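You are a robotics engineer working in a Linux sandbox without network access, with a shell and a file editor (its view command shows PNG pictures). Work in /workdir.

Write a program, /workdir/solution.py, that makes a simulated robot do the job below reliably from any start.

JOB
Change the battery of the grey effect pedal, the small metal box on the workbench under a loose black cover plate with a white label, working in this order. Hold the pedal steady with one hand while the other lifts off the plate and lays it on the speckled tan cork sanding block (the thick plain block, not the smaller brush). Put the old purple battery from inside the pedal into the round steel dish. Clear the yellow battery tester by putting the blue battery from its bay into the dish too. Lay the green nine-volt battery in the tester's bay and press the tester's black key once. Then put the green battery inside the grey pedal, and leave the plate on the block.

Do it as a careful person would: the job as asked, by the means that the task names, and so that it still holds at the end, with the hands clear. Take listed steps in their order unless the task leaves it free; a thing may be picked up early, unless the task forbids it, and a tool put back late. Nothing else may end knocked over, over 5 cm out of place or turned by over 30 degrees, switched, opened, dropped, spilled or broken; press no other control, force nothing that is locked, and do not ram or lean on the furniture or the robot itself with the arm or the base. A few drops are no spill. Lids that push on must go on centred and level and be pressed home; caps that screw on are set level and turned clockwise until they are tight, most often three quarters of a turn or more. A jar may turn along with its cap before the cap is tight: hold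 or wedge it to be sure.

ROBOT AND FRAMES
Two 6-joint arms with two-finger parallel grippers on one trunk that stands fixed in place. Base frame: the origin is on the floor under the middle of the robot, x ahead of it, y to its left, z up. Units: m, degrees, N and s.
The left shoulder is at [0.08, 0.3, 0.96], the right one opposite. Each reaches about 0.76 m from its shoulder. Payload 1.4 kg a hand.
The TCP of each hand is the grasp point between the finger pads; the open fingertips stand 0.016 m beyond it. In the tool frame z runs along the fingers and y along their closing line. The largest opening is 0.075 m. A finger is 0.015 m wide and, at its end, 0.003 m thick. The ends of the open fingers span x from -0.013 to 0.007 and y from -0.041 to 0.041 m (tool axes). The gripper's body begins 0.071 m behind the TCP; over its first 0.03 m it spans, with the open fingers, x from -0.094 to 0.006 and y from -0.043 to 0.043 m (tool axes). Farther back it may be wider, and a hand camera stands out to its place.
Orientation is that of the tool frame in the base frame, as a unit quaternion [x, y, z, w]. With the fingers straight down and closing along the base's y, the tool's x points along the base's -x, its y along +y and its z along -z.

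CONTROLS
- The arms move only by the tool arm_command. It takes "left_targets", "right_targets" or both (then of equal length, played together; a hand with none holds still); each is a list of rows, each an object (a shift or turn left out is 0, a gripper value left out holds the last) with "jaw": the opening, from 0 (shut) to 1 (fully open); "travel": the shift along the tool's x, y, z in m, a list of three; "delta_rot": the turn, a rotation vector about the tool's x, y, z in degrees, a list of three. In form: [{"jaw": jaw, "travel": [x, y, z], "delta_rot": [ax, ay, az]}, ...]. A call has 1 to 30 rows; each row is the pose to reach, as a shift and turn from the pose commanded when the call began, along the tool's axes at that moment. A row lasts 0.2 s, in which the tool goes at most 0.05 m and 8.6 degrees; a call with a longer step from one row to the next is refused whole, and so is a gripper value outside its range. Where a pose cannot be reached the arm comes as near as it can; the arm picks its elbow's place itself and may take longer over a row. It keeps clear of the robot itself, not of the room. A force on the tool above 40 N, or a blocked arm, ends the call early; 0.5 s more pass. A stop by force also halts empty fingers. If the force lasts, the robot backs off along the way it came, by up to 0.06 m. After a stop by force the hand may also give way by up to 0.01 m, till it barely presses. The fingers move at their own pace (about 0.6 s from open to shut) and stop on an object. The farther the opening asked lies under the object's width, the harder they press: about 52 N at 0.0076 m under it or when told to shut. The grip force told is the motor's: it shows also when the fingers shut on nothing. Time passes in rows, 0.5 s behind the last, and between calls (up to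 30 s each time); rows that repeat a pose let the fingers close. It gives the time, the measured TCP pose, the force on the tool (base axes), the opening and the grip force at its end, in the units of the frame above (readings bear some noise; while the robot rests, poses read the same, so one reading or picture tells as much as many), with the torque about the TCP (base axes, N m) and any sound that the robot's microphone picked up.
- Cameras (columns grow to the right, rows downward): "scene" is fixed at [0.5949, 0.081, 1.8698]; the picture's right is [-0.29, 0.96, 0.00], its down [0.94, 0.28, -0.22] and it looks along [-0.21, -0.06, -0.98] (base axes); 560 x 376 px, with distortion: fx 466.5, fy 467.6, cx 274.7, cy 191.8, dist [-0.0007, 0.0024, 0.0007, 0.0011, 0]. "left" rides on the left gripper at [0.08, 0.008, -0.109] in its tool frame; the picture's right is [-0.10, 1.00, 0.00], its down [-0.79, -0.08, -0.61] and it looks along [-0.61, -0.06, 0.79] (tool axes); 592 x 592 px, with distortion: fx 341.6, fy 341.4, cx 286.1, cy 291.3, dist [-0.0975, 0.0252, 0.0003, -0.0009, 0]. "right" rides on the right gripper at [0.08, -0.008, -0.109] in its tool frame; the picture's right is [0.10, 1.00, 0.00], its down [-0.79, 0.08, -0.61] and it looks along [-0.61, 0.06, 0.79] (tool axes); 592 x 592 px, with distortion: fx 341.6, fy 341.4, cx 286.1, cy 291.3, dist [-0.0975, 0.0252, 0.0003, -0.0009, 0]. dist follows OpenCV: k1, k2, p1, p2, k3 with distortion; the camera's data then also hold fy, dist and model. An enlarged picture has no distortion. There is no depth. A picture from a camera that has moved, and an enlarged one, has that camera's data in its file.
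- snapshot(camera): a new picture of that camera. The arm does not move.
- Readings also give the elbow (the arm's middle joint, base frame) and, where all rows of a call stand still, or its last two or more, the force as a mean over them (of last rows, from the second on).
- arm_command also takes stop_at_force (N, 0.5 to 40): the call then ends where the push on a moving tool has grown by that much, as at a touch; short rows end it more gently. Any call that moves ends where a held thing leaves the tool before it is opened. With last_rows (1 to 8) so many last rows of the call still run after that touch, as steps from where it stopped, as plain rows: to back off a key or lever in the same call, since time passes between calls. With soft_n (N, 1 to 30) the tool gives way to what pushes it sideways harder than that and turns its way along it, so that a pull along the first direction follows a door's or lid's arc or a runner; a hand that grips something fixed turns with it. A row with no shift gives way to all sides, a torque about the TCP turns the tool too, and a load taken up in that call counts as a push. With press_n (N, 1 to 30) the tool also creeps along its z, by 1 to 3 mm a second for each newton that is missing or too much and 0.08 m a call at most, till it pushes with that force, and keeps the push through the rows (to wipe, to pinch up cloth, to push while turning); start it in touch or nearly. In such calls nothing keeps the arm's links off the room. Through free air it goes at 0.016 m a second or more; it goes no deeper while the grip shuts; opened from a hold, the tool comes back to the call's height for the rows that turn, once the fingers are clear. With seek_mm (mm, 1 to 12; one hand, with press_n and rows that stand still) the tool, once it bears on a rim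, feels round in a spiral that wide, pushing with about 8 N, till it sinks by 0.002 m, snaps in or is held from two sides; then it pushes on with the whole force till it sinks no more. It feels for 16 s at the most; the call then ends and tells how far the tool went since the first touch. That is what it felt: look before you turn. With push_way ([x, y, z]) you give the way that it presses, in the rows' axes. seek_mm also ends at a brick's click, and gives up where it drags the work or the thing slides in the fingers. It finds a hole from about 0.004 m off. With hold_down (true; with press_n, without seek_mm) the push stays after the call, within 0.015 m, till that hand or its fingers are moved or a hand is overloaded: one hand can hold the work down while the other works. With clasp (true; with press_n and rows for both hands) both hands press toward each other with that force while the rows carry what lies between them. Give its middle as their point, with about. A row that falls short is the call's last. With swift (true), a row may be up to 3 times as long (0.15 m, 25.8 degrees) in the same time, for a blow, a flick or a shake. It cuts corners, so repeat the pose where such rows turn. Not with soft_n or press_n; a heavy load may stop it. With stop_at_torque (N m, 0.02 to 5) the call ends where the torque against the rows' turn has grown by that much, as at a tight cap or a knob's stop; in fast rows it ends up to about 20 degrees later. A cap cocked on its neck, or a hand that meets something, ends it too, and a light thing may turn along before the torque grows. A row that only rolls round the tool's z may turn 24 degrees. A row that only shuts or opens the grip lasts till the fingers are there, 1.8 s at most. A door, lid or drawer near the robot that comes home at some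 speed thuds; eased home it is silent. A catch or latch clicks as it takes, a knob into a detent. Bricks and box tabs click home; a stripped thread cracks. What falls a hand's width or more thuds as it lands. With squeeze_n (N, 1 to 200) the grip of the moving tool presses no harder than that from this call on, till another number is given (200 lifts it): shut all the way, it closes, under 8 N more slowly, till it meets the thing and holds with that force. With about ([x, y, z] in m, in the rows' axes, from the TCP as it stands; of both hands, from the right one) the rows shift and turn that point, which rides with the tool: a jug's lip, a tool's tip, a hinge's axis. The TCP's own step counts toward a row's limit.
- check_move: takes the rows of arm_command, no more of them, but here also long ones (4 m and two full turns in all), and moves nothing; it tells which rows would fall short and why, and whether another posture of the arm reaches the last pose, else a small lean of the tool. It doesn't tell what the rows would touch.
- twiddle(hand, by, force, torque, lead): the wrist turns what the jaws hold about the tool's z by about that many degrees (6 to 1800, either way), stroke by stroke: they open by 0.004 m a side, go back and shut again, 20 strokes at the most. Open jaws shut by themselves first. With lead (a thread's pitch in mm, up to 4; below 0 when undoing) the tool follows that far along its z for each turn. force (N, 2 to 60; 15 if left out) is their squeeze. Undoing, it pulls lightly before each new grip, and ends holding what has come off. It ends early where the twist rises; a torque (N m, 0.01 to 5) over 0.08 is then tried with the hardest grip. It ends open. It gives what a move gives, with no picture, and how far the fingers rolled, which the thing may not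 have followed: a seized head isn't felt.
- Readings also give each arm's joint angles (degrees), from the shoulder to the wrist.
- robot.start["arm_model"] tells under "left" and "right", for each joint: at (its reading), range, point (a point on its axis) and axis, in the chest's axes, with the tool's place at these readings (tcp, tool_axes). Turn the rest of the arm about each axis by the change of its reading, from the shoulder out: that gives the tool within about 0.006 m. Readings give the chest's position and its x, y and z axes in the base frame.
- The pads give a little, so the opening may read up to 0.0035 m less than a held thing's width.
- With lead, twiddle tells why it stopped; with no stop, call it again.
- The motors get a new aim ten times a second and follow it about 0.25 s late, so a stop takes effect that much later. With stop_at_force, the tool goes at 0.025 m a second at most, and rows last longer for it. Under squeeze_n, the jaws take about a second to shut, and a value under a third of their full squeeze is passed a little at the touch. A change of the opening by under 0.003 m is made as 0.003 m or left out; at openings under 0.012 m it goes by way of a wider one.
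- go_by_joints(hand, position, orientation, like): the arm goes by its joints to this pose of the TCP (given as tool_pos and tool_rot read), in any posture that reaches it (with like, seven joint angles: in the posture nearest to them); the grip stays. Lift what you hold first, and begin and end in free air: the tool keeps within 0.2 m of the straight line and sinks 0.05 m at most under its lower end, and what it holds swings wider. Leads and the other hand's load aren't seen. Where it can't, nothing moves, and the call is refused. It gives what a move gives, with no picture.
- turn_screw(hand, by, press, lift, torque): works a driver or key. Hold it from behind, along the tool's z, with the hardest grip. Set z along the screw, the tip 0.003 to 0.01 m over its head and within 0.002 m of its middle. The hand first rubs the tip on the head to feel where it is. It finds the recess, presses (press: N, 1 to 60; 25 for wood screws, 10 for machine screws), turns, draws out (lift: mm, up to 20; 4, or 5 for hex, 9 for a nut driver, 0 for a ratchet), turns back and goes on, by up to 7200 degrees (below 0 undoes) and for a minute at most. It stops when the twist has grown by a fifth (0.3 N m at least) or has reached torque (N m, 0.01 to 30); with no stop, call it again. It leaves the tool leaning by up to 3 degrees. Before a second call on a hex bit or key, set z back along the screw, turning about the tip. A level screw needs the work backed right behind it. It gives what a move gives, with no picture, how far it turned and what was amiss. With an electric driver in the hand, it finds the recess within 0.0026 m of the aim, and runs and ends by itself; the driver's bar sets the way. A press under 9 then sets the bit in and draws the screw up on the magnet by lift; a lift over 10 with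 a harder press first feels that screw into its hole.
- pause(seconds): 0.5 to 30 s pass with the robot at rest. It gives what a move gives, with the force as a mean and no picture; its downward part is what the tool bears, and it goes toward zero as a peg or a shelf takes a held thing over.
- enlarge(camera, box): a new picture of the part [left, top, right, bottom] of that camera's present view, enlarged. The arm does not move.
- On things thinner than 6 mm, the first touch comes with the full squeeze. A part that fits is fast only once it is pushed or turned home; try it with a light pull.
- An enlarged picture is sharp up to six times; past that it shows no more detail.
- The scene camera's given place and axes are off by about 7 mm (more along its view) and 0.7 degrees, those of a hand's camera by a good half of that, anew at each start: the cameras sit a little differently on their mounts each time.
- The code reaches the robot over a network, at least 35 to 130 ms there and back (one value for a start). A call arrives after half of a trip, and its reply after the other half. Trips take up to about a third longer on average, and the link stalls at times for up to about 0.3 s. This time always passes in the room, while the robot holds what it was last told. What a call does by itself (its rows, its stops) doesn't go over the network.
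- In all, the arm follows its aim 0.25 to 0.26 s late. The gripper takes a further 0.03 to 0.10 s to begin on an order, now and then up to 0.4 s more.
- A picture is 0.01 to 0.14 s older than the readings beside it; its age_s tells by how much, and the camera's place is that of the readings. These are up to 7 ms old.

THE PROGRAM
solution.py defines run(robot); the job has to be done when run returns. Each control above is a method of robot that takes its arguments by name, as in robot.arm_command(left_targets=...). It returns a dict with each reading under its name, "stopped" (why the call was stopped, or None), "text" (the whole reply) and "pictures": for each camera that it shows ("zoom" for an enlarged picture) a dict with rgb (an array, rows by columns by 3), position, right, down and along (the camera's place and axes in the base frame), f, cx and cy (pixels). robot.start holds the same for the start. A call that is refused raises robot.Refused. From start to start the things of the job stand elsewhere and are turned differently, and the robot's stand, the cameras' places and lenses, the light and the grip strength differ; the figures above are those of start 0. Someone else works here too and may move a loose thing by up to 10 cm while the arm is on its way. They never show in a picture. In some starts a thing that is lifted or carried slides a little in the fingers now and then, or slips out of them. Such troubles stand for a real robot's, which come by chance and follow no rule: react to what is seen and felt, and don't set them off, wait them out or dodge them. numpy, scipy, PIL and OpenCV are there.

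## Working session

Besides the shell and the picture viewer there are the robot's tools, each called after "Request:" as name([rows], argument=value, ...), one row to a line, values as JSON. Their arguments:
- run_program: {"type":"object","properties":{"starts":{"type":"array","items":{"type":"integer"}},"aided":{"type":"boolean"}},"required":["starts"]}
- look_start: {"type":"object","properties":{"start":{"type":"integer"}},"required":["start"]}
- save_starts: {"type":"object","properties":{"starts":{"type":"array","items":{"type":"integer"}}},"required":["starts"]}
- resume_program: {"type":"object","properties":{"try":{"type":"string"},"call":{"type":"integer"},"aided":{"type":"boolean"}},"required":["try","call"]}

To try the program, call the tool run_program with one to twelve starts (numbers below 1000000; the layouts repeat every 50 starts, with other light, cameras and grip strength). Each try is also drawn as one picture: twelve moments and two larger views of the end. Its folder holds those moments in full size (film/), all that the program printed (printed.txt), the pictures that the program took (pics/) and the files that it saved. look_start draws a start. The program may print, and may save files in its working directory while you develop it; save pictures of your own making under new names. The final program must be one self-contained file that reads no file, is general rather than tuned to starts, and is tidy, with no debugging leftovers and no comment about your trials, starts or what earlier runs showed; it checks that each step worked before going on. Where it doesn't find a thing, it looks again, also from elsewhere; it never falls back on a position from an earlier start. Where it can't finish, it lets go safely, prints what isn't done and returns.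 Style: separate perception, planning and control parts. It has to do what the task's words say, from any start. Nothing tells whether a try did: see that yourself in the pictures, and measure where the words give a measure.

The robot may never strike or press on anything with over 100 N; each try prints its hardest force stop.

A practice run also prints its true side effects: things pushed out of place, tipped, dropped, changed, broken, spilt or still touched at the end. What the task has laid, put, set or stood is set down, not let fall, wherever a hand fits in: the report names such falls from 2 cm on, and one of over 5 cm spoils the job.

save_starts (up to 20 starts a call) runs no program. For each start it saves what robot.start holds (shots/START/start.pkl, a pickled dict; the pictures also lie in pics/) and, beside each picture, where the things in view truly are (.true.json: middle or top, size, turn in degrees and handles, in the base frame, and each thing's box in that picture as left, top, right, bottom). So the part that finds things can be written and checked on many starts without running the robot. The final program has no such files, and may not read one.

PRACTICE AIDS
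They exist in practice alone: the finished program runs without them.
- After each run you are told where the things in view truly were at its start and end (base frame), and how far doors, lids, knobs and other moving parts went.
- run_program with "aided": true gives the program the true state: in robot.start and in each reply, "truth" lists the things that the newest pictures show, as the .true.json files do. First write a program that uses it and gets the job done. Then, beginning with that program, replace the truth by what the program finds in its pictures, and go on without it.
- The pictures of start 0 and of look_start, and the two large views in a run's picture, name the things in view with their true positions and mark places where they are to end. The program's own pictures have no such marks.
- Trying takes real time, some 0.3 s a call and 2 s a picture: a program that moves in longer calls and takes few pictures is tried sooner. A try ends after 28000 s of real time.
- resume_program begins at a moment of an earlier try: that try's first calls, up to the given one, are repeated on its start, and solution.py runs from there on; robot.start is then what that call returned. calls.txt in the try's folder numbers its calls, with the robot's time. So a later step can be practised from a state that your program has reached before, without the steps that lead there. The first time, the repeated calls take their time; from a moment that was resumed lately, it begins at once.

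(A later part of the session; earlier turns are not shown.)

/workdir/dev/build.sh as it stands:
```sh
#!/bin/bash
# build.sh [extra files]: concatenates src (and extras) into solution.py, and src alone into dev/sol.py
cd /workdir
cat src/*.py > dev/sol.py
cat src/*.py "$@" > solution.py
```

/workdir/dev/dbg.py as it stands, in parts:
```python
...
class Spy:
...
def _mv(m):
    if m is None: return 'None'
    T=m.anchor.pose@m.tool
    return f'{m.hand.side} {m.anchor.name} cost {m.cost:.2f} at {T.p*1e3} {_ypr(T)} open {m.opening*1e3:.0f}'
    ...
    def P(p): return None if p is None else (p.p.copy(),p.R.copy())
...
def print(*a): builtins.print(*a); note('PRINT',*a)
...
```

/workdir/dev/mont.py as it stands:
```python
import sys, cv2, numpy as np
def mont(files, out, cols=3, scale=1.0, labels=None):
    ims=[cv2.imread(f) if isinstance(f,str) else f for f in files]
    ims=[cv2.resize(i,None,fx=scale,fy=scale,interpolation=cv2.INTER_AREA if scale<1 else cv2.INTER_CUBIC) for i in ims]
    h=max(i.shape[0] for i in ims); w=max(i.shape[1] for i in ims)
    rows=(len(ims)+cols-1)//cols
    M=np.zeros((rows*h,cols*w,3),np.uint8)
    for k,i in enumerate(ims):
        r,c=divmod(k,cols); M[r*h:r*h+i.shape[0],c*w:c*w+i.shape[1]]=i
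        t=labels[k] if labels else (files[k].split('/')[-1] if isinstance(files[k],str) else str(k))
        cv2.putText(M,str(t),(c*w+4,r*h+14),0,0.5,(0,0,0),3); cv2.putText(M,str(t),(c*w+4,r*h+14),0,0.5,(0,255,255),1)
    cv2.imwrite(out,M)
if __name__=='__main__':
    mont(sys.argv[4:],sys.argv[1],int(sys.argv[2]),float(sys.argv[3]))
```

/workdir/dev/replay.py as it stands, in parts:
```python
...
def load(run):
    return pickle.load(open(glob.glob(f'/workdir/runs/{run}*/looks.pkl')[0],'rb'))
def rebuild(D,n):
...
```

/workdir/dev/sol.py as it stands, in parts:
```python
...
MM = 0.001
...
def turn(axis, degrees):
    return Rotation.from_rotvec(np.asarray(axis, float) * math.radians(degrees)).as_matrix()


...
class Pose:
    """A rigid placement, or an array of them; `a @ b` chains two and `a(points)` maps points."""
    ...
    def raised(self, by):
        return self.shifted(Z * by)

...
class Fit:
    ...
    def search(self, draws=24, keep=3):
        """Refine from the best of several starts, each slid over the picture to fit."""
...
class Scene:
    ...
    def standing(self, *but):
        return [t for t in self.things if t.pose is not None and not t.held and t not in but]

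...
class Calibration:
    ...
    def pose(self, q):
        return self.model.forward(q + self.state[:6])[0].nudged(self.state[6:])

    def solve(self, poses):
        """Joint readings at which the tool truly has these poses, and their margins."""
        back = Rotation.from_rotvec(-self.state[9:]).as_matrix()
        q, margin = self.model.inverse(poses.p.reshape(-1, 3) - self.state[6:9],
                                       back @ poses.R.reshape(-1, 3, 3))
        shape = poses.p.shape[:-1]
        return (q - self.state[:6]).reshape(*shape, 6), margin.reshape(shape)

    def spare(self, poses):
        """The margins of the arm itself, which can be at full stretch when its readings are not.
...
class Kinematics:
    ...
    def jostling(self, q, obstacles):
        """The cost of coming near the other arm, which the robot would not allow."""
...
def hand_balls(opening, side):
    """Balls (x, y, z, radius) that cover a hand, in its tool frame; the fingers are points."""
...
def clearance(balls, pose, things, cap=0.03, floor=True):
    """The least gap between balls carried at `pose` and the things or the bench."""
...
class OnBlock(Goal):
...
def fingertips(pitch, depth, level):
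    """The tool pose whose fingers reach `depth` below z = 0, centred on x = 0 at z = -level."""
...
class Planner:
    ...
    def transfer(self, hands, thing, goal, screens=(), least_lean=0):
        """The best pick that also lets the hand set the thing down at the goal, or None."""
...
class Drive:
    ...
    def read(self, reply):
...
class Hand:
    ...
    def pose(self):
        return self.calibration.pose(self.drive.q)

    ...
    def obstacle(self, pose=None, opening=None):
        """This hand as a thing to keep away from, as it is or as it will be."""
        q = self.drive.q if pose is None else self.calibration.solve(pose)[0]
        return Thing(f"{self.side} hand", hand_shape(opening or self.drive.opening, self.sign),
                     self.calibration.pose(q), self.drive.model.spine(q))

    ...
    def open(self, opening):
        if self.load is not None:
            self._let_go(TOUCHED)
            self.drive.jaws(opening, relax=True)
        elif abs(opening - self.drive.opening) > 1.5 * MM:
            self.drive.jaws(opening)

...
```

```bash
cd /workdir/runs; grep -n -A32 -m1 'approach.*pedal' 025_start39/trace.txt | cut -c1-220; ls 025_start39 | head -30; ls 025_start39/film
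```

```text
21: approach right pedal cost 3.33 at [568.  -90.3 933.5] yaw 62 pitch 55 roll 0 open 26
22-   #18 t=55 right rows=12  [ 569.7 -104.4  976.8] w=26.4 g=0 F= [5.2 1.2 2.1]
23-  look #19 right 1.0s/m49 corr [ 1.9  0.3 -3.8  0.3  1.2  0.2] pla 0.62/69 e[-7.4 16.2  0.5]0 | ped 0.86/119 e[-5.9 17.9  0. ]1 | tes 0.79/33 e[-3.6 16.2  0. ]0 | dis? 0.00/0 e[-8.  17.3 -0. ]
24-   #20 t=57 right rows=2  [ 566.5 -102.1  965.1] w=26.4 g=0 F= [ 4.7 -0.3  0.5]
25-  look #21 right 0.5s/m50 corr [ 1.  -1.7  0.1  0.1 -0.1 -0. ] ped 0.77/69 e[-6.6 18.6  0. ]1 | tes 0.85/41 e[-3.8 16.8  0. ]1
26-  steer miss [1.1 3.2 2.9 0.3] angle 0.3
27-   #22 t=58 right rows=2  [566.4 -97.3 967.8] w=26.4 g=0 F= [-1.2 -0.1 -0.6]
28-   #23 t=60 right rows=2  [566.  -99.  966.7] w=26.4 g=0 F= [0.8 0.2 0.1]
29-  look #24 right 0.5s/m49 corr [-0.4  0.4  0.1  0.  -0.   0. ] ped 0.76/69 e[-6.3 18.5  0. ]1 | tes 0.79/32 e[-3.7 16.6 -0. ]1
30-  steer miss [-1.5  0.4  1.3  0. ] angle 0.7
31-   #25 t=61 right rows=2  [568.  -99.3 967.8] w=26.4 g=0 F= [2.5 1.1 1.7]
32-  look #26 right 0.5s/m49 corr [-0.1  0.3  0.2  0.  -0.   0. ] ped 0.77/68 e[-6.1 18.5  0. ]1 | tes 0.80/33 e[-3.7 16.3 -0. ]1
33-  steer miss [ 0.1 -0.4  0.1  0.1] angle 0.9
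34-   #27 t=63 right rows=5  [568.7 -99.3 952.4] w=26.4 g=0 F= [-0.5  0.4  2.3]
35-  lowered; off by [0.7 0.3 2.5] () {'slack': 0.0025}
36-   #28 t=66 right rows=1 jaw=0.0 [568.4 -98.4 953.1] w=2.6 g=14 F= [-1.  -0.4  1.6]
37- approach left plate cost 1.78 at [432.1 -47.9 936.8] yaw 0 pitch 35 roll 0 open 75
38-   #29 t=72 left rows=25  [417.4 -60.8 954.3] w=74.9 g=0 F= [-4.   5.1 -0.6]
39-  look #30 left 4.0s/m31 corr [-2.5 -1.  -1.2 -0.4  1.1  0.1] pla? 0.54/145 e[-33.4 -24.8   0.5]30 | ped? 0.31/83 e[-27.1  -8.5   0. ]30 | tes 0.82/111 e[-4.9 16.9 -0. ]1 | blo 0.72/93 e[-6.6 16.5  0. ]1 | dis 0.80/10
40-PRINT Trying again: the plate is not where it was.
41-   #31 t=82 left rows=25  [ 280.3  327.2 1057.3] w=74.9 g=0 F= [ 2.5 -0.6  2.6]
42-  survey #32 8.3s pla? 0.17/206 e[-33.4 -24.8   0.5]30 | ped? 0.32/237 e[-27.1  -8.5   0. ]30 | tes 0.91/186 e[-4.9 16.9 -0. ]1 | blo 0.77/34 e[-6.6 16.5  0. ]1 | dis 0.84/180 e[-9.1 18.  -0. ] | blu 0.84/39 e[-3.5 17
43-MOVE plate
44-   #33 t=91 right rows=1 jaw=26.0 [568.8 -98.3 953.2] w=25.7 g=0 F= [-0.9  0.4  1.9]
45-   #34 t=92 right rows=3  [568.2 -98.6 964.2] w=25.7 g=0 F= [-0.2 -0.7 -2.4]
46-INSPECT plate
47-   #35 t=96 right rows=15  [ 465.4  -61.3 1047.9] w=25.7 g=0 F= [-1.3 -1.7 -2.9]
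48-  look #36 right 7.9s/m20 corr [ 0.3 -1.3  0.8 -0.1 -0.  -0.1] pla 0.59/133 e[ 28.   43.8 -39.9]-4 | ped? 0.15/241 e[-27.1  -8.5   0. ]30 | tes 0.88/173 e[-4.2 17.6 -0. ]1 | blo 0.91/104 e[-8.1 15.   0. ]-0 | dis 0.82
49-   #37 t=109 right rows=21  [ 274.7 -356.8 1064.7] w=25.7 g=0 F= [2.  0.8 1. ]
50-   #38 t=114 left rows=22  [525.6  19.8 984.6] w=74.9 g=0 F= [-5.3  4.6 -2.5]
51-  look #39 left 5.0s/m31 corr [ 0.7  1.4 -1.1  0.3 -0.4  0.2] pla? 0.44/155 e[ 28.   43.8 -39.9]-4 | ped? 0.12/180 e[-27.1  -8.5   0. ]30 | tes 0.84/197 e[-4.2 18.3 -0. ]1 | dis 0.81/146 e[-8.  16.5 -0. ] | blu 0.94/2
52-   #40 t=124 left rows=22  [ 282.1  324.7 1058.6] w=74.9 g=0 F= [3.  0.1 2. ]
53-  survey #41 10.6s pla? 0.17/206 e[ 28.   43.8 -39.9]-4 | ped 0.36/250 e[-27.7  35.4  -0. ]0 | tes 0.93/186 e[-4.2 18.3 -0. ]1 | blo 0.77/102 e[-8.1 15.   0. ]-0 | dis 0.86/180 e[-8.  16.5 -0. ] | pur? 0.19/32 | blu 0
calls.txt
film
film.png
looks.pkl
pics
printed.txt
solution.py
trace.txt
v005_scene.jpg
v008_left.jpg
v012_right.jpg
v014_right.jpg
v016_right.jpg
v019_right.jpg
v021_right.jpg
v024_right.jpg
v026_right.jpg
v030_left.jpg
v032_scene.jpg
v036_right.jpg
v039_left.jpg
v041_scene.jpg
v043_left.jpg
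v046_right.jpg
v048_right.jpg
v050_right.jpg
v053_right.jpg
v055_right.jpg
v057_right.jpg
v061_left.jpg
00_0s.png
01_24s.png
02_55s.png
03_82s.png
04_124s.png
05_163s.png
06_217s.png
07_259s.png
08_322s.png
09_386s.png
10_481s.png
11_562s.png
```

```bash
cd /workdir/runs/025_start39; python3 ../../dev/mont.py ../../view/a.png 3 0.62 v019_right.jpg v026_right.jpg v030_left.jpg v032_scene.jpg v036_right.jpg v039_left.jpg; sed -n 53,110p trace.txt | grep -v '^   #' | cut -c1-200
```

```text
  survey #41 10.6s pla? 0.17/206 e[ 28.   43.8 -39.9]-4 | ped 0.36/250 e[-27.7  35.4  -0. ]0 | tes 0.93/186 e[-4.2 18.3 -0. ]1 | blo 0.77/102 e[-8.1 15.   0. ]-0 | dis 0.86/180 e[-8.  16.5 -0. ] | pur
  look #43 left 5.6s/m32 corr [ 0.3  1.  -0.4 -0.  -0.1 -0.1] pla 0.77/206 e[-7.  15.1  0.5]1 | ped? 0.49/115 e[-27.7  35.4  -0. ]0 | tes 0.84/208 e[-4.6 19.3 -0. ]1 | blo 0.94/22 e[-8.1 13.9  0. ]0 |
  look #46 right 1.1s/m23 corr [-1.2  0.1  0.  -0.1 -0.3  0.1] pla 0.86/206 e[-6.8 15.4  0.5]1 | ped? 0.46/106 e[-27.7  35.4  -0. ]0 | tes 0.90/64 e[-4.4 18.4 -0. ]-0 | blo 0.90/86 e[-7.9 14.4  0. ]0 
INSPECT pedal
  look #48 right 2.6s/m11 corr [-1.2  0.8  0.5 -0.2  0.1  0. ] pla 0.88/206 e[-6.4 15.5  0.5]1 | ped 0.97/139 e[-5.5 16.6 -0. ]1 | tes 0.88/41 e[-4.1 17.4  0. ]0 | blo 0.94/93 e[-7.5 14.6  0. ]0 | dis
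INSPECT pedal
  look #50 right 1.2s/m27 corr [ 0.6  1.5 -0.4  0.   0.2 -0.1] pla 0.90/206 e[-6.6 15.5  0.5]1 | ped 0.98/140 e[-5.8 16.7  0. ]1 | tes 0.85/78 e[-3.6 17.   0. ]-0 | blo 0.89/55 e[-7.6 14.7  0. ]0 | di
 approach right pedal cost 0.77 at [577.2 -73.8 935.4] yaw 62 pitch 40 roll -0 open 18
  look #53 right 0.9s/m22 corr [ 0.8  2.1 -0.3  0.2 -0.1 -0.1] pla 0.80/199 e[-6.7 14.2  0.5]1 | ped 0.91/145 e[-6.2 18.   0. ]1 | blo 0.56/20 e[-7.4 14.5  0. ]0 | dis 0.80/150 e[-7.4 16.4 -0. ]
  look #55 right 0.9s/m21 corr [-0.3  0.3 -0.1  0.1  0.1  0.1] pla 0.78/203 e[-6.7 13.9  0.5]1 | ped 0.93/137 e[-6.2 18.1  0. ]1 | blo 0.59/22 e[-6.9 14.6  0. ]-0 | dis 0.68/146 e[-7.4 16.4 -0. ]
  steer miss [ 0.7 -1.1 -5.3 -0.1] angle 0.9
  look #57 right 1.0s/m21 corr [-0.2  0.1 -0.   0.   0.   0. ] pla 0.78/206 e[-6.7 13.6  0.5]1 | ped 0.91/137 e[-6.3 18.   0. ]1 | blo 0.58/22 e[-6.3 14.6  0. ]-0 | dis 0.68/145 e[-7.6 16.6 -0. ]
  steer miss [ 0.6 -0.4 -3.3 -0.2] angle 0.5
  lowered; off by [-0.8 -0.5 -6. ] () {'slack': 0.0025}
 approach left plate cost 1.20 at [468.3  16.3 937.2] yaw -29 pitch 25 roll 0 open 75
  look #61 left 1.0s/m33 corr [ 1.5 -0.2  0.3 -0.2 -0.  -0.3] pla 0.74/206 e[-6.8 15.7  0.5]1 | ped 0.93/131 e[-6.1 15.5  0. ]1 | blo 0.83/104 e[-7.3 14.9  0. ]0 | dis 0.98/73 e[-7.6 16.6 -0. ] | gre 
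  look #63 left 1.4s/m34 corr [-0.1  0.1 -0.  -0.1  0.   0.1] pla 0.74/206 e[-6.7 15.8  0.5]1 | ped 0.95/131 e[-5.9 15.5  0. ]1 | tes 0.93/31 e[-4.5 17.2  0. ]0 | blo 0.82/104 e[-7.2 15.   0. ]0 | dis
  steer miss [ 0.1 -0.8 -0.4 -0.1] angle 0.4
  lowered; off by [-0.5 -0.3  0.1] (0.0, np.float64(0.003666666670120574)) {}
  look #65 left 1.4s/m37 corr [ 0.2  0.1  0.1  0.  -0.1 -0. ] pla 0.71/206 e[-6.9 15.9  0.5]1 | ped 0.96/130 e[-6.  15.5  0. ]1 | tes 0.75/21 e[-4.6 17.4 -0. ]0 | blo 0.76/104 e[-7.1 14.9  0. ]0 | dis
  look #67 left 1.5s/m37 corr [-1.2 -1.2 -0.1 -0.  -0.  -0.1] pla 0.71/206 e[-6.6 16.2  0.5]1 | ped 0.95/127 e[-5.6 15.8  0. ]1 | tes 0.82/25 e[-4.4 17.5 -0. ]0 | blo 0.77/104 e[-7.  15.2  0. ]0 | dis
  look #72 left 1.1s/m35 corr [-0.3 -0.4 -0.4 -0.1 -0.  -0. ] pla 0.72/206 e[-6.5 16.2  0.5]1 | ped 0.95/121 e[-5.6 15.7  0. ]1 | tes 0.90/33 e[-4.5 17.7 -0. ]1 | blo 0.81/99 e[-7.1 15.2  0. ]0 | dis 
  look #77 left 1.5s/m34 corr [ 0.2  0.2  0.2  0.  -0.1  0. ] pla 0.73/204 e[-6.6 16.   0.5]1 | ped 0.95/110 e[-5.6 15.4  0. ]1 | tes 0.95/40 e[-4.4 17.9 -0. ]1 | blo 0.87/87 e[-7.1 15.   0. ]0 | dis 
  look #79 left 1.4s/m33 corr [ 0.1  0.1 -0.1  0.  -0.   0. ] pla 0.71/199 e[-6.6 16.   0.5]1 | ped 0.95/108 e[-5.6 15.3  0. ]1 | tes 0.96/42 e[-4.4 18.1 -0. ]1 | blo 0.88/82 e[-7.2 15.   0. ]0 | dis 
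  look #82 left 1.2s/m27 corr [ 0.1 -0.1 -0.2 -0.1  0.2 -0.1] pla* 0.89/183 e[-6.6 16.2  0.5]1 | ped 0.96/36 e[-5.5 15.7  0. ]1 | tes 0.91/53 e[-4.3 18.2 -0. ]1 | blo 0.89/77 e[-7.1 14.8  0. ]0 | dis 
     grip [-44.8  -0.   29.2]  yaw -29 pitch 24 roll 0 load tilt [-0.8 -0.4]
 approach left block cost 0.44 at [445.8 117.2 922. ] yaw -105 pitch 25 roll 6 open 75
  look #84 left 1.1s/m21 corr [-0.6 -0.7  1.1  0.4  0.3  0.4] pla* 0.89/183 e[-6.4 14.8  0.9]1 | ped 0.90/127 e[-5.9 16.1  0. ]1 | blo 0.89/52 e[-6.8 15.2  0. ]0 | dis 0.94/75 e[-7.3 16.5 -0. ]
     grip [-44.6  -0.1  29.2]  yaw -104 pitch 25 roll 8 load tilt [-0.3  7.7]
  look #86 left 1.3s/m22 corr [-0.   0.5  0.1  0.  -0.2 -0.1] pla* 0.89/183 e[-5.9 15.  -0.3]0 | ped 0.79/113 e[-6.1 16.7  0. ]1 | blo 0.82/40 e[-6.8 14.2  0. ]0 | dis 0.92/73 e[-7.2 16.8 -0. ] | gre 
```

View /workdir/view/a.png

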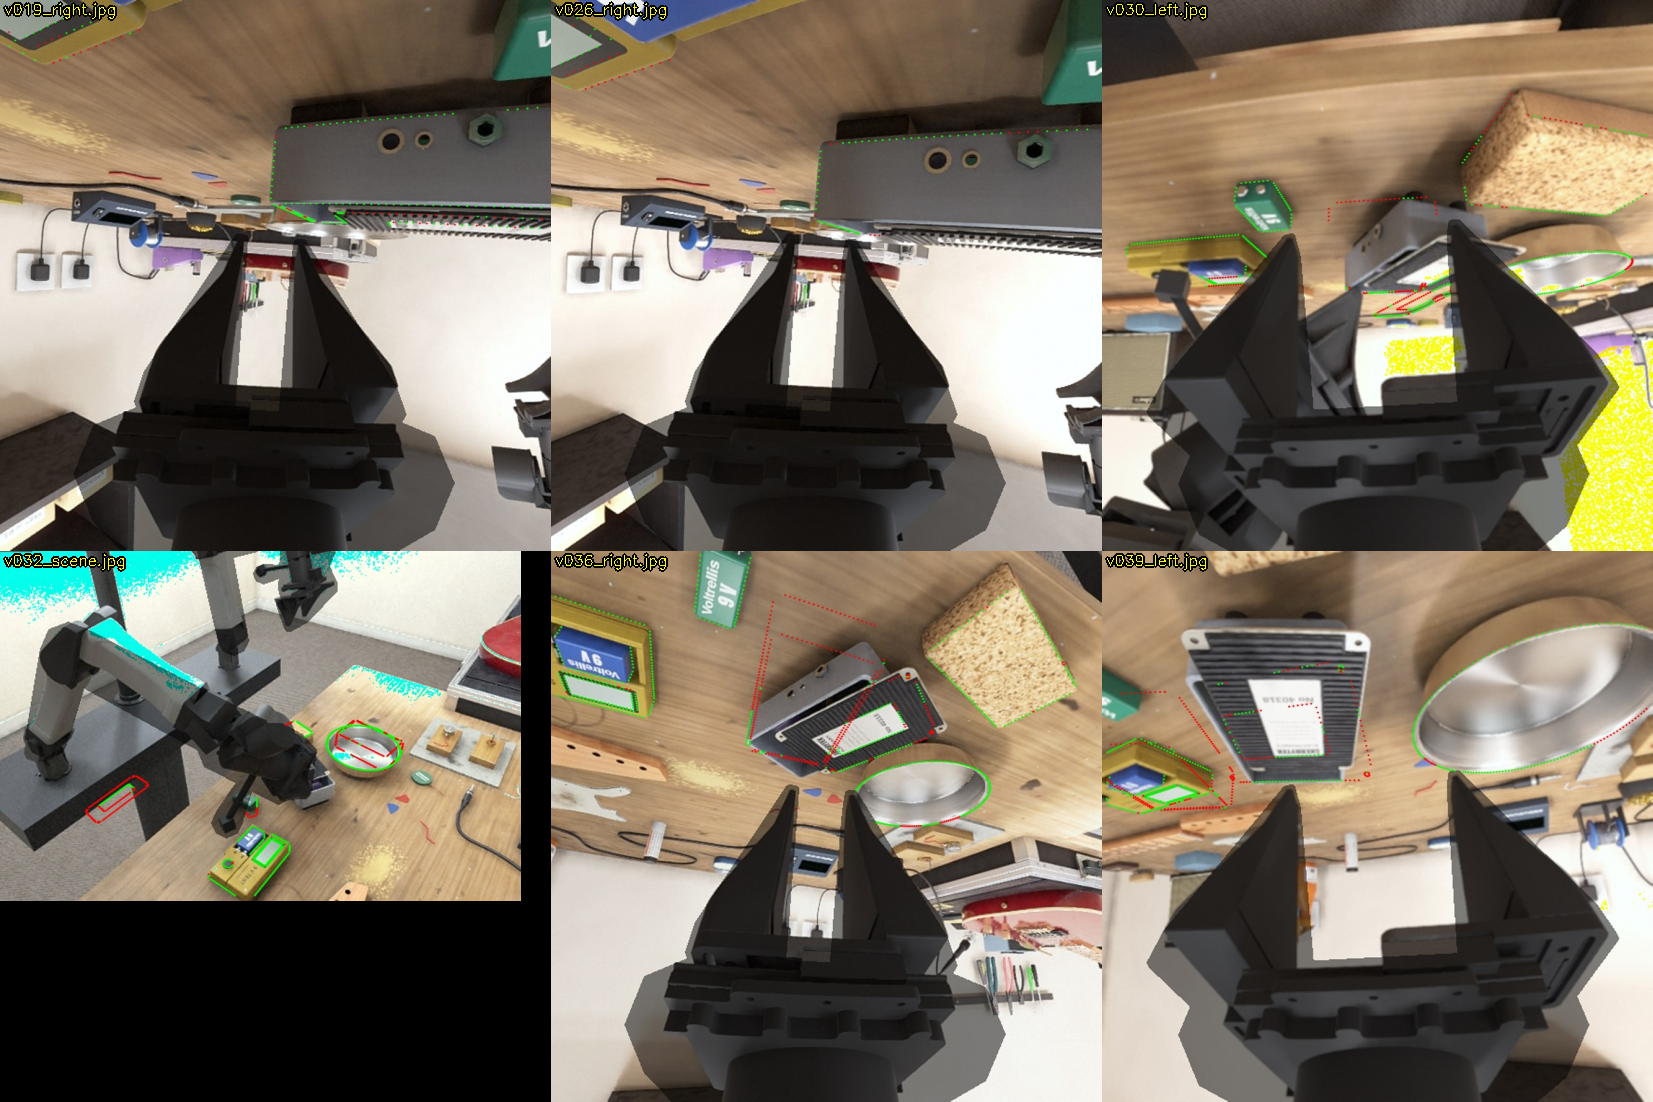

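```bash
cd /workdir; cat > dev/t43.py <<'E'
"""Holds of the pedal: plan, final opening, true displacement."""
import pickle,glob,re,sys,numpy as np
np.set_printoptions(suppress=True,precision=1,linewidth=200)
for pat in sys.argv[1:]:
  for f in sorted(glob.glob(f'/workdir/runs/{pat}/looks.pkl')):
    run=f.split('/')[-2]; D=pickle.load(open(f,'rb')); L={l['n']:l for l in D['looks'] if 'n' in l}
    lines=open(f.replace('looks.pkl','trace.txt')).read().split('\n')
    for i,ln in enumerate(lines):
        if ln.startswith(' approach') and ' pedal cost' in ln and ('open 18' in ln or 'open 2' in ln):
            seg=[]
            for l2 in lines[i+1:]:
                if l2.startswith((' approach','PRINT')): break
                seg.append(l2)
            j=[l for l in seg if 'jaw=0.0' in l]
            if not j: continue
            n=int(re.search(r'#(\d+)',j[0])[1]); a=max(k for k in L if k<n); b=min(k for k in L if k>n)
            ta,tb=L[a]['truth']['pedal'],L[b]['truth']['pedal']
            low=[l for l in seg if 'lowered' in l][0]
            print(run,re.sub(r'at \[.*?\]','',ln[10:]),re.search(r'\[.*?\]',low)[0],re.search(r'w=\S+ g=\S+',j[0])[0],'moved',(np.array(tb['centre'])-ta['centre'])[:2]*1e3,'%.0f'%((tb['yaw']-ta['yaw']+180)%360-180))
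    del D
E
timeout 500 python3 dev/t43.py '01[5-9]_*' '02*'
```

```text
016_start2 right pedal cost 0.99  yaw 90 pitch 50 roll -0 open 18 [ 0.3  0.2 -2.8] w=2.8 g=19 moved [1. 0.] 0
016_start3 right pedal cost 2.00  yaw 53 pitch 40 roll 0 open 22 [ 0.2  0.5 -3.9] w=14.4 g=11 moved [-3. -4.] 3
016_start4 right pedal cost 2.39  yaw 53 pitch 50 roll 0 open 22 [-1.2  0.2  0.1] w=8.8 g=29 moved [-1.  1.] 0
016_start6 right pedal cost 2.83  yaw 54 pitch 55 roll 0 open 22 [ 0.9 -0.7  1.1] w=14.4 g=13 moved [2. 0.] -1
016_start7 right pedal cost 1.13  yaw 91 pitch 50 roll 0 open 18 [-0.9  0.   1. ] w=2.9 g=24 moved [0. 0.] 0
016_start8 right pedal cost 2.07  yaw 53 pitch 40 roll 0 open 22 [ 1.1  1.1 -2.9] w=14.4 g=14 moved [-1. -2.] 2
016_start8 right pedal cost 3.67  yaw 62 pitch 50 roll 0 open 22 [-0.1 -0.1  1.1] w=8.8 g=11 moved [-1.  1.] 0
017_start10 right pedal cost 1.17  yaw 91 pitch 55 roll -0 open 18 [ 1.4  0.7 -1.6] w=2.8 g=27 moved [1. 0.] 0
017_start11 right pedal cost 2.39  yaw 54 pitch 50 roll 0 open 22 [-0.9 -0.4 -1.5] w=9.3 g=22 moved [ 0. -1.] 1
017_start12 right pedal cost 2.33  yaw 80 pitch 50 roll 0 open 22 [ 0.6  1.  -2.5] w=3.0 g=13 moved [4. 9.] -10
017_start12 right pedal cost 1.00  yaw 80 pitch 50 roll 0 open 18 [0.8 0.8 2.4] w=2.8 g=13 moved [1. 0.] 0
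017_start13 right pedal cost 0.73  yaw 90 pitch 35 roll 0 open 18 [ 0.2  1.2 -2.7] w=2.9 g=12 moved [1. 0.] 0
017_start14 right pedal cost 2.93  yaw 61 pitch 50 roll 0 open 26 [ 0.3  0.5 -3.1] w=10.6 g=12 moved [-2. -1.] 1
017_start4 right pedal cost 3.69  yaw 61 pitch 55 roll 0 open 26 [ 0.2 -0.4  1.9] w=10.2 g=22 moved [0. 1.] -1
017_start7 right pedal cost 1.17  yaw 91 pitch 55 roll 0 open 18 [-1.7 -0.1 -2. ] w=2.9 g=24 moved [-1.  0.] 0
017_start9 right pedal cost 0.99  yaw 89 pitch 50 roll -0 open 18 [-0.2 -0.9 -2.3] w=2.9 g=12 moved [-1.  0.] 0
019_start15 right pedal cost 0.99  yaw 90 pitch 50 roll 0 open 18 [-0.6  1.3 -0.8] w=3.0 g=11 moved [1. 0.] 0
019_start16 right pedal cost 1.06  yaw 91 pitch 50 roll -0 open 18 [-0.1  0.5 -2.3] w=2.9 g=11 moved [-1. -1.] 0
019_start17 right pedal cost 1.04  yaw 89 pitch 50 roll 0 open 18 [-1.   0.1 -5.2] w=2.9 g=19 moved [0. 0.] 1
019_start18 right pedal cost 1.17  yaw 90 pitch 55 roll 0 open 18 [ 1.2 -0.2  1.5] w=3.0 g=11 moved [0. 0.] 0
019_start19 right pedal cost 0.99  yaw 91 pitch 50 roll -0 open 18 [ 0.4 -0.1 -0.5] w=2.7 g=21 moved [1. 0.] 0
019_start20 right pedal cost 1.05  yaw 90 pitch 50 roll -0 open 18 [-0.7  1.   0.7] w=2.7 g=30 moved [1. 0.] 0
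019_start21 right pedal cost 1.06  yaw 91 pitch 50 roll -0 open 18 [0.4 0.6 0.8] w=2.7 g=52 moved [0. 0.] 0
019_start7 right pedal cost 1.17  yaw 91 pitch 55 roll 0 open 18 [ 0.2 -0.3 -0.6] w=2.9 g=24 moved [0. 0.] 0
020_start22 right pedal cost 1.04  yaw 90 pitch 50 roll 0 open 18 [ 1.6  0.2 -0.2] w=2.7 g=18 moved [1. 0.] 0
020_start23 right pedal cost 0.65  yaw 90 pitch 35 roll -0 open 18 [-0.8 -0.6 -2.5] w=3.0 g=11 moved [0. 0.] 0
020_start24 right pedal cost 1.00  yaw 90 pitch 50 roll 0 open 18 [-0.6  0.2 -0.9] w=2.9 g=18 moved [0. 0.] 0
020_start25 right pedal cost 2.14  yaw 53 pitch 45 roll 0 open 22 [-0.1  0.1 -1.3] w=10.2 g=22 moved [-1.  0.] 0
020_start26 right pedal cost 0.99  yaw 90 pitch 50 roll -0 open 18 [ 0.4  0.5 -1.5] w=3.0 g=11 moved [0. 0.] 0
020_start27 right pedal cost 1.02  yaw 90 pitch 50 roll 0 open 18 [ 0.8  0.1 -3.6] w=2.9 g=10 moved [0. 0.] 0
020_start28 right pedal cost 1.00  yaw 90 pitch 50 roll -0 open 18 [-1.5 -1.6 -0.6] w=2.9 g=24 moved [-1.  0.] -1
020_start29 right pedal cost 1.17  yaw 90 pitch 55 roll 0 open 18 [ 0.4 -0.3 -0.4] w=2.9 g=13 moved [0. 0.] -1
020_start30 right pedal cost 2.02  yaw 53 pitch 40 roll 0 open 22 [ 1.4  2.2 -4.9] w=14.8 g=8 moved [ 0. -1.] 0
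021_start31 right pedal cost 2.93  yaw 61 pitch 45 roll 0 open 26 [ 1.9  0.6 -0.5] w=11.2 g=22 moved [ 0. -1.] -1
021_start32 right pedal cost 2.13  yaw 53 pitch 50 roll 0 open 22 [-0.1  0.2  2.5] w=9.0 g=10 moved [-1.  0.] 1
021_start33 right pedal cost 2.98  yaw 61 pitch 45 roll 0 open 26 [ 0.7  0.8 -0.3] w=8.8 g=27 moved [0. 0.] -2
021_start34 right pedal cost 1.17  yaw 90 pitch 55 roll -0 open 18 [-0.4 -0.5  1.3] w=2.7 g=22 moved [ 0. -1.] 1
021_start35 right pedal cost 3.39  yaw 61 pitch 55 roll 0 open 22 [0.2 0.4 0.6] w=7.5 g=11 moved [-1.  0.] 0
021_start36 right pedal cost 0.99  yaw 90 pitch 50 roll -0 open 18 [ 0.3 -0.1 -3.2] w=2.7 g=22 moved [0. 1.] -1
021_start37 right pedal cost 3.22  yaw 62 pitch 55 roll 0 open 26 [-0.5 -0.7  1.6] w=8.7 g=10 moved [0. 0.] 0
021_start38 right pedal cost 2.03  yaw 54 pitch 40 roll 0 open 22 [ 1.9  0.8 -3.1] w=14.1 g=14 moved [ 1. -1.] 0
021_start39 right pedal cost 3.38  yaw 62 pitch 55 roll 0 open 26 [-1.2  0.3 -0.1] w=9.9 g=10 moved [3. 8.] -7
021_start39 right pedal cost 1.01  yaw 83 pitch 50 roll -0 open 18 [-1.   0.  -2.4] w=2.6 g=14 moved [0. 1.] 0
025_start12 right pedal cost 3.05  yaw 61 pitch 45 roll -0 open 26 [ 0.7  0.4 -1.3] w=12.6 g=8 moved [ 1. -1.] 1
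025_start31 right pedal cost 2.95  yaw 61 pitch 45 roll 0 open 26 [ 0.8  0.5 -1.2] w=11.7 g=20 moved [ 0. -1.] 0
025_start32 right pedal cost 2.15  yaw 52 pitch 50 roll 0 open 22 [-0.6 -0.3 -0.4] w=10.5 g=14 moved [-1.  0.] 1
025_start33 right pedal cost 2.98  yaw 61 pitch 45 roll 0 open 26 [ 1.1  0.8 -1.8] w=11.0 g=15 moved [ 0. -1.] -1
025_start35 right pedal cost 3.40  yaw 61 pitch 55 roll 0 open 22 [1.1 0.5 0.6] w=8.2 g=12 moved [-1.  0.] 0
025_start37 right pedal cost 3.19  yaw 61 pitch 55 roll 0 open 26 [0.  0.3 1.5] w=8.7 g=14 moved [-1.  0.] 0
025_start39 right pedal cost 3.33  yaw 62 pitch 55 roll 0 open 26 [0.7 0.3 2.5] w=2.6 g=14 moved [21. 27.] -29
025_start39 right pedal cost 0.77  yaw 62 pitch 40 roll -0 open 18 [-0.8 -0.5 -6. ] w=3.0 g=13 moved [0. 0.] 0
025_start4 right pedal cost 2.82  yaw 53 pitch 55 roll 0 open 22 [-0.5 -0.1  0. ] w=5.5 g=23 moved [ 6. 11.] -6
025_start4 right pedal cost 3.33  yaw 55 pitch 55 roll -0 open 22 [1.2 0.7 1.6] w=9.0 g=22 moved [0. 1.] -1
```

```bash
cd /workdir; cat dev/replay.py | head -60; cat > dev/t44.py <<'E'
from replay import *
import replay as rp,time
for run in sys.argv[1:]:
    D=load(run); ns=[l['n'] for l in D['looks'] if 'n' in l and not l['opened'] and all(t[1] is not None for t in l['things'][:5])]
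    job,L,by=rebuild(D,ns[3]); P=job.planner; s=job.scene; g=OnBlock(s,s.block); left,right=job.crew.hands
    builtins.print(run,s.pedal.pose.p*1e3)
    for least in (0,28,38,48):
        pick=P.transfer([left],s.plate,g,least_lean=least); builtins.print(' ',least,rp._mv(pick))
        if not pick: continue
        other=[left.obstacle((pick.anchor.pose@pick.tool).raised(z),pick.opening) for z in (0,0.05)]
        for y in (-16,0,16):
          o=[]
          for pitch in (40,45,50,55,60):
            T=s.pedal.pose@Pose(np.array([59.5,y,24])*MM,turn(Z,90))@fingertips(pitch,9*MM,0.0)
            if T.R[1,2]<0: T=s.pedal.pose@Pose(np.array([59.5,y,24])*MM,turn(Z,-90))@fingertips(pitch,9*MM,0.0)
            q,m=right.calibration.solve(T); b=hand_balls(0.018,-1)
            o.append('p%d m%.0f sp%.0f cl%.0f/%.0f j%.1f'%(pitch,m,right.calibration.spare(T),clearance(b,T,s.standing())*1e3,clearance(b,T,other)*1e3,right.drive.model.jostling(q,other)))
          builtins.print('    y',y,' | '.join(o))
E
cd dev; ./build.sh dbg.py >/dev/null 2>&1; cd /workdir; dev/build.sh dev/dbg.py; cd dev; OMP_NUM_THREADS=1 timeout 500 python3 t44.py 025_start39 025_start31 025_start35
```

```text
"""Offline replay of one look: replay(run, n) rebuilds the state and calls Lookout.look again."""
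import sys,os; sys.path.insert(0,'/workdir/dev')
src=open('/workdir/dev/sol.py').read()+open('/workdir/dev/dbg.py').read().replace("open('trace.txt','w')","__import__('sys').stdout")
exec(src)
import glob
os.makedirs('/tmp/rp',exist_ok=True)
class Fake:
    Refused=RuntimeError
    def __init__(s,start,L): s.start=start; s.L=L; s.truth=L['truth']; s.picn=L['n']; s.pic=dict(L['pic']); s.pic['rgb']=cv2.imdecode(L['pic']['rgb'],1)[:,:,::-1].copy()
    def snapshot(s,camera): return {'pictures':{camera:s.pic}}
def load(run):
    return pickle.load(open(glob.glob(f'/workdir/runs/{run}*/looks.pkl')[0],'rb'))
def rebuild(D,n):
    L=next(l for l in D['looks'] if l.get('n')==n); start=dict(D['start'])
    start['pictures']=pickle.load(open('/workdir/shots/0/start.pkl','rb'))['pictures']
    job=Job(Fake(start,L)); P=lambda p:None if p is None else Pose(*p)
    by={t.name:t for t in job.scene.things}
    for name,p,d,h in L['things']: by[name].pose,by[name].doubt,by[name].held=P(p),d,h
    for name,v in L.get('trust',{}).items(): by[name].trust=v
    for h in job.crew.hands:
        s=L['hands'][h.side]; h.drive.q,h.drive.opening=s['q'],s['opening']; c=h.calibration; c.state,c.cov,c.last=s['state'].copy(),s['cov'].copy(),s['last']
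        LL=[l for l in D['looks'] if 'n' in l]
        for a,b in zip(LL,LL[1:]):
            if a['n']<n and a['side']==h.side:
                c2=Calibration(h.drive.model); c2.state=b['hands'][h.side]['state']; q=a['hands'][h.side]['q']; c.map_shifts.append(c2.pose(q).p-h.drive.model.forward(q)[0].p)
        h.mount,h.gains,h.load,h.grip,h.firm_grip=P(s['mount']),s['gains'],by.get(s['load']),P(s['grip']),P(s['firm'])
    job.lookout.gains=L['gains']; job.crew.park=lambda *a:None
    return job,L,by
def replay(D,n):
    job,L,by=rebuild(D,n); os.chdir('/tmp/rp')
    if L['kind']=='look': job.lookout.look(getattr(job.crew,L['side']),*[by[w] for w in L['wanted']])
    else: job.lookout.survey()
    return job
if __name__=='__main__':
    D=load(sys.argv[1])
    for n in (map(int,sys.argv[2:]) if sys.argv[2:] else [l['n'] for l in D['looks'] if 'n' in l]): replay(D,n)
025_start39 [514.  -53.4 904. ]
  0 left plate cost 1.63 at [432.6 -47.6 936.8] yaw 0 pitch 35 roll 0 open 75
    y -16 p40 m-15 sp-28 cl7/30 j3.2 | p45 m-8 sp-20 cl7/30 j1.4 | p50 m-1 sp-13 cl6/30 j0.3 | p55 m7 sp-5 cl3/29 j0.0 | p60 m14 sp3 cl-11/15 j0.0
    y 0 p40 m-17 sp-31 cl7/30 jinf | p45 m-9 sp-22 cl7/30 j3.8 | p50 m-1 sp-14 cl7/30 j1.8 | p55 m7 sp-5 cl3/29 j0.6 | p60 m15 sp4 cl-11/15 j0.1
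    y 16 p40 m-20 sp-34 cl7/30 jinf | p45 m-11 sp-25 cl7/30 jinf | p50 m-3 sp-15 cl7/30 j4.5 | p55 m6 sp-6 cl3/29 j2.4 | p60 m16 sp4 cl-11/15 j1.1
  28 left plate cost 1.63 at [432.6 -47.6 936.8] yaw 0 pitch 35 roll 0 open 75
    y -16 p40 m-15 sp-28 cl7/30 j3.2 | p45 m-8 sp-20 cl7/30 j1.4 | p50 m-1 sp-13 cl6/30 j0.3 | p55 m7 sp-5 cl3/29 j0.0 | p60 m14 sp3 cl-11/15 j0.0
    y 0 p40 m-17 sp-31 cl7/30 jinf | p45 m-9 sp-22 cl7/30 j3.8 | p50 m-1 sp-14 cl7/30 j1.8 | p55 m7 sp-5 cl3/29 j0.6 | p60 m15 sp4 cl-11/15 j0.1
    y 16 p40 m-20 sp-34 cl7/30 jinf | p45 m-11 sp-25 cl7/30 jinf | p50 m-3 sp-15 cl7/30 j4.5 | p55 m6 sp-6 cl3/29 j2.4 | p60 m16 sp4 cl-11/15 j1.1
  38 left plate cost 2.30 at [432.2 -47.6 936.4] yaw 0 pitch 40 roll 0 open 75
    y -16 p40 m-15 sp-28 cl7/30 j2.6 | p45 m-8 sp-20 cl7/30 j1.0 | p50 m-1 sp-13 cl6/30 j0.2 | p55 m7 sp-5 cl3/29 j0.0 | p60 m14 sp3 cl-11/15 j0.0
    y 0 p40 m-17 sp-31 cl7/30 jinf | p45 m-9 sp-22 cl7/30 j3.1 | p50 m-1 sp-14 cl7/30 j1.4 | p55 m7 sp-5 cl3/29 j0.4 | p60 m15 sp4 cl-11/15 j0.0
    y 16 p40 m-20 sp-34 cl7/30 jinf | p45 m-11 sp-25 cl7/30 jinf | p50 m-3 sp-15 cl7/30 j3.7 | p55 m6 sp-6 cl3/29 j1.8 | p60 m16 sp4 cl-11/15 j0.7
  48 left plate cost 4.77 at [431.9 -47.6 935.3] yaw 0 pitch 50 roll 0 open 75
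    y -16 p40 m-15 sp-28 cl7/30 j1.5 | p45 m-8 sp-20 cl7/30 j0.5 | p50 m-1 sp-13 cl6/30 j0.0 | p55 m7 sp-5 cl3/29 j0.0 | p60 m14 sp3 cl-11/15 j0.0
    y 0 p40 m-17 sp-31 cl7/30 j3.6 | p45 m-9 sp-22 cl7/30 j1.9 | p50 m-1 sp-14 cl7/30 j0.7 | p55 m7 sp-5 cl3/29 j0.0 | p60 m15 sp4 cl-11/15 j0.0
    y 16 p40 m-20 sp-34 cl7/30 jinf | p45 m-11 sp-25 cl7/30 j4.2 | p50 m-3 sp-15 cl7/30 j2.4 | p55 m6 sp-6 cl3/29 j0.8 | p60 m16 sp4 cl-11/15 j0.2
025_start31 [512.3  11.7 904. ]
  0 left plate cost 0.78 at [432.5  18.7 937.3] yaw -0 pitch 20 roll 0 open 75
    y -16 p40 m-40 sp-54 cl7/18 j2.4 | p45 m-28 sp-42 cl7/19 j0.8 | p50 m-17 sp-30 cl6/19 j0.1 | p55 m-5 sp-18 cl3/20 j0.0 | p60 m7 sp-5 cl-11/15 j0.0
    y 0 p40 m-46 sp-60 cl7/17 jinf | p45 m-34 sp-47 cl7/17 j2.9 | p50 m-21 sp-35 cl7/18 j1.2 | p55 m-9 sp-22 cl3/18 j0.2 | p60 m4 sp-9 cl-11/15 j0.0
    y 16 p40 m-52 sp-66 cl7/17 jinf | p45 m-39 sp-53 cl7/17 jinf | p50 m-26 sp-40 cl7/18 j3.6 | p55 m-13 sp-27 cl3/18 j1.7 | p60 m-0 sp-13 cl-11/15 j0.7
  28 left plate cost 0.98 at [431.7  18.7 937.1] yaw -0 pitch 30 roll 0 open 75
    y -16 p40 m-40 sp-54 cl7/30 j0.8 | p45 m-28 sp-42 cl7/30 j0.1 | p50 m-17 sp-30 cl6/30 j0.0 | p55 m-5 sp-18 cl3/29 j0.0 | p60 m7 sp-5 cl-11/15 j0.0
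    y 0 p40 m-46 sp-60 cl7/30 j2.9 | p45 m-34 sp-47 cl7/30 j1.1 | p50 m-21 sp-35 cl7/30 j0.3 | p55 m-9 sp-22 cl3/29 j0.0 | p60 m4 sp-9 cl-11/15 j0.0
    y 16 p40 m-52 sp-66 cl7/30 jinf | p45 m-39 sp-53 cl7/30 j3.4 | p50 m-26 sp-40 cl7/30 j1.6 | p55 m-13 sp-27 cl3/29 j0.6 | p60 m-0 sp-13 cl-11/15 j0.1
  38 left plate cost 1.96 at [430.9  18.7 936.4] yaw -0 pitch 40 roll 0 open 75
    y -16 p40 m-40 sp-54 cl7/30 j0.1 | p45 m-28 sp-42 cl7/30 j0.0 | p50 m-17 sp-30 cl6/30 j0.0 | p55 m-5 sp-18 cl3/29 j0.0 | p60 m7 sp-5 cl-11/15 j0.0
    y 0 p40 m-46 sp-60 cl7/30 j1.2 | p45 m-34 sp-47 cl7/30 j0.3 | p50 m-21 sp-35 cl7/30 j0.0 | p55 m-9 sp-22 cl3/29 j0.0 | p60 m4 sp-9 cl-11/15 j0.0
    y 16 p40 m-52 sp-66 cl7/30 j3.3 | p45 m-39 sp-53 cl7/30 j1.7 | p50 m-26 sp-40 cl7/30 j0.6 | p55 m-13 sp-27 cl3/29 j0.1 | p60 m-0 sp-13 cl-11/15 j0.0
  48 left plate cost 4.40 at [430.6  18.7 935.3] yaw -0 pitch 50 roll 0 open 75
    y -16 p40 m-40 sp-54 cl7/30 j0.0 | p45 m-28 sp-42 cl7/30 j0.0 | p50 m-17 sp-30 cl6/30 j0.0 | p55 m-5 sp-18 cl3/29 j0.0 | p60 m7 sp-5 cl-11/15 j0.0
    y 0 p40 m-46 sp-60 cl7/30 j0.3 | p45 m-34 sp-47 cl7/30 j0.0 | p50 m-21 sp-35 cl7/30 j0.0 | p55 m-9 sp-22 cl3/29 j0.0 | p60 m4 sp-9 cl-11/15 j0.0
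    y 16 p40 m-52 sp-66 cl7/30 j1.6 | p45 m-39 sp-53 cl7/30 j0.6 | p50 m-26 sp-40 cl7/30 j0.1 | p55 m-13 sp-27 cl3/29 j0.0 | p60 m-0 sp-13 cl-11/15 j0.0
025_start35 [518.5 -28.3 904. ]
  0 left plate cost 1.50 at [438.7 -20.8 937.2] yaw -1 pitch 25 roll 0 open 75
    y -16 p40 m-34 sp-37 cl7/25 j1.8 | p45 m-24 sp-26 cl7/25 j0.6 | p50 m-14 sp-16 cl6/25 j0.0 | p55 m-4 sp-6 cl3/26 j0.0 | p60 m7 sp5 cl-11/15 j0.0
    y 0 p40 m-38 sp-41 cl7/24 j4.5 | p45 m-27 sp-30 cl7/25 j2.3 | p50 m-17 sp-19 cl7/24 j0.9 | p55 m-6 sp-8 cl3/24 j0.2 | p60 m5 sp3 cl-11/15 j0.0
    y 16 p40 m-43 sp-46 cl7/24 jinf | p45 m-31 sp-34 cl7/24 jinf | p50 m-20 sp-23 cl7/24 j3.0 | p55 m-8 sp-11 cl3/24 j1.6 | p60 m3 sp1 cl-11/15 j0.6
  28 left plate cost 1.76 at [438.3 -20.8 937.1] yaw -1 pitch 30 roll 0 open 75
    y -16 p40 m-34 sp-37 cl7/30 j1.4 | p45 m-24 sp-26 cl7/30 j0.3 | p50 m-14 sp-16 cl6/30 j0.0 | p55 m-4 sp-6 cl3/29 j0.0 | p60 m7 sp5 cl-11/15 j0.0
    y 0 p40 m-38 sp-41 cl7/30 j3.7 | p45 m-27 sp-30 cl7/30 j1.8 | p50 m-17 sp-19 cl7/30 j0.6 | p55 m-6 sp-8 cl3/29 j0.1 | p60 m5 sp3 cl-11/15 j0.0
    y 16 p40 m-43 sp-46 cl7/30 jinf | p45 m-31 sp-34 cl7/30 j4.4 | p50 m-20 sp-23 cl7/30 j2.5 | p55 m-8 sp-11 cl3/29 j1.2 | p60 m3 sp1 cl-11/15 j0.4
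  38 left plate cost 4.02 at [437.5 -20.8 936.4] yaw -1 pitch 40 roll 0 open 75
    y -16 p40 m-34 sp-37 cl7/30 j0.7 | p45 m-24 sp-26 cl7/30 j0.1 | p50 m-14 sp-16 cl6/30 j0.0 | p55 m-4 sp-6 cl3/29 j0.0 | p60 m7 sp5 cl-11/15 j0.0
    y 0 p40 m-38 sp-41 cl7/30 j2.3 | p45 m-27 sp-30 cl7/30 j1.0 | p50 m-17 sp-19 cl7/30 j0.3 | p55 m-6 sp-8 cl3/29 j0.0 | p60 m5 sp3 cl-11/15 j0.0
    y 16 p40 m-43 sp-46 cl7/30 jinf | p45 m-31 sp-34 cl7/30 j3.0 | p50 m-20 sp-23 cl7/30 j1.6 | p55 m-8 sp-11 cl3/29 j0.6 | p60 m3 sp1 cl-11/15 j0.1
  48 left plate cost 6.89 at [437.2 -20.8 935.3] yaw -1 pitch 50 roll 0 open 75
    y -16 p40 m-34 sp-37 cl7/30 j0.2 | p45 m-24 sp-26 cl7/30 j0.0 | p50 m-14 sp-16 cl6/30 j0.0 | p55 m-4 sp-6 cl3/29 j0.0 | p60 m7 sp5 cl-11/15 j0.0
    y 0 p40 m-38 sp-41 cl7/30 j1.3 | p45 m-27 sp-30 cl7/30 j0.4 | p50 m-17 sp-19 cl7/30 j0.0 | p55 m-6 sp-8 cl3/29 j0.0 | p60 m5 sp3 cl-11/15 j0.0
    y 16 p40 m-43 sp-46 cl7/30 j3.4 | p45 m-31 sp-34 cl7/30 j1.9 | p50 m-20 sp-23 cl7/30 j0.8 | p55 m-8 sp-11 cl3/29 j0.3 | p60 m3 sp1 cl-11/15 j0.0
```

```bash
cd /workdir/runs/025_start31; grep -n -E "approach|INSPECT|look" trace.txt | cut -c1-110 | sed -n 28,50p; ls pics | head -50 | tr '\n' ' '
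```

```text
96:INSPECT purple battery
100:  look #77 left 3.9s/m17 corr [ 1.5  2.5 -2.7  0.1  0.1  0.1] ped 0.96/215 e[ -8.1 -18.8   0. ]0 | tes 0.8
103: approach left purple battery cost 4.27 at [537.8  13.4 921.4] yaw -71 pitch 40 roll 0 open 40
105:  look #80 left 1.1s/m23 corr [-1.  -0.2  0.3 -0.2  0.2 -0.2] ped 0.82/247 e[ -8.2 -18.7   0. ]0 | tes 0.8
107:  look #82 left 1.3s/m24 corr [ 0.1  0.3 -0.1 -0.  -0.   0. ] pla 0.71/16 e[ -9.  -19.    0.5]1 | ped 0.80
111:  look #84 left 4.3s/m32 corr [ 0.2 -0.6 -0.9 -0.1  0.1  0. ] pla 0.76/22 e[ -8.7 -18.7   0.5]0 | ped 0.78
116:  look #88 left 1.0s/m29 corr [ 0.1  0.4 -0.1  0.  -0.  -0. ] pla 0.70/19 e[ -9.  -18.6   0.5]0 | ped 0.80
123:  look #94 left 1.4s/m30 corr [ 0.8  1.7 -0.1 -0.  -0.1  0.1] pla 0.73/22 e[ -9.  -18.9   0.5]0 | ped 0.81
127:  look #97 left 1.0s/m31 corr [ 0.  -0.3 -0.   0.   0.  -0. ] pla 0.78/19 e[ -8.8 -18.8   0.5]0 | ped 0.78
133:  look #101 left 1.0s/m21 corr [-0.1  0.1  0.8  0.3 -0.   0.1] ped 0.83/220 e[ -8.4 -19.    0. ]0 | tes 0.
135: approach left dish cost 0.00 at [569.7 169.2 917.2] yaw -60 pitch 41 roll 0 open 30
137:  look #103 left 0.8s/m35 corr [-2.  -0.8  0.9 -0.2  0.3  0.1] pla 0.80/72 e[ -8.7 -18.3   0.4]0 | ped 0.8
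140:  look #105 left 1.2s/m34 corr [ 0.3  0.   0.9 -0.  -0.1 -0. ] pla 0.81/64 e[ -8.7 -18.2   0.3]0 | ped 0.8
147:INSPECT purple battery
149:  look #110 left 5.4s/m16 corr [-0.   1.1  0.7  0.1 -0.2 -0.1] pla 0.88/41 e[ -9.1 -18.8   0.3]-0 | ped 0.
151:INSPECT blue battery
154:  look #113 right 1.0s/m22 corr [ 1.5 -1.3  1.3  0.1 -0.2  0.1] ped 0.86/158 e[ -8.8 -18.5   0. ]-0 | tes 
157: approach right blue battery cost 2.54 at [ 541.7 -141.7  923.7] yaw 1 pitch 25 roll 0 open 68
159:  look #116 right 0.8s/m26 corr [ 0.1 -0.7  1.4 -0.2 -0.   0. ] ped 0.94/94 e[ -9.1 -17.9   0. ]-0 | tes 0
161:  look #118 right 0.8s/m27 corr [ 0.1 -0.1  0.1 -0.1  0.1 -0. ] ped 0.94/81 e[ -9.2 -17.7   0. ]-0 | tes 0
164:  look #120 right 0.9s/m27 corr [-0.2 -0.1  0.  -0.   0.  -0. ] ped 0.94/81 e[ -9.2 -17.6   0. ]-0 | tes 0
170:  look #124 right 0.8s/m24 corr [-1.3  0.  -0.5  0.1  0.  -0.1] ped 0.94/83 e[ -9.8 -17.1   0. ]-0 | tes 0
172: approach right bench cost 0.27 at [ 455.5 -162.4  908.4] yaw 31 pitch 23 roll -0 open 52
000_left.json 000_left.png 000_right.json 000_right.png 000_scene.json 000_scene.png 006_scene.json 006_scene.png 009_zoom.json 009_zoom.png 010_left.json 010_left.png 014_zoom.json 014_zoom.png 015_right.json 015_right.png 020_left.json 020_left.png 025_right.json 025_right.png 029_right.json 029_right.png 031_right.json 031_right.png 037_right.json 037_right.png 040_right.json 040_right.png 045_right.json 045_right.png 050_left.json 050_left.png 053_left.json 053_left.png 056_left.json 056_left.png 058_left.json 058_left.png 064_left.json 064_left.png 069_left.json 069_left.png 071_left.json 071_left.png 075_left.json 075_left.png 077_left.json 077_left.png 080_left.json 080_left.png 
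```

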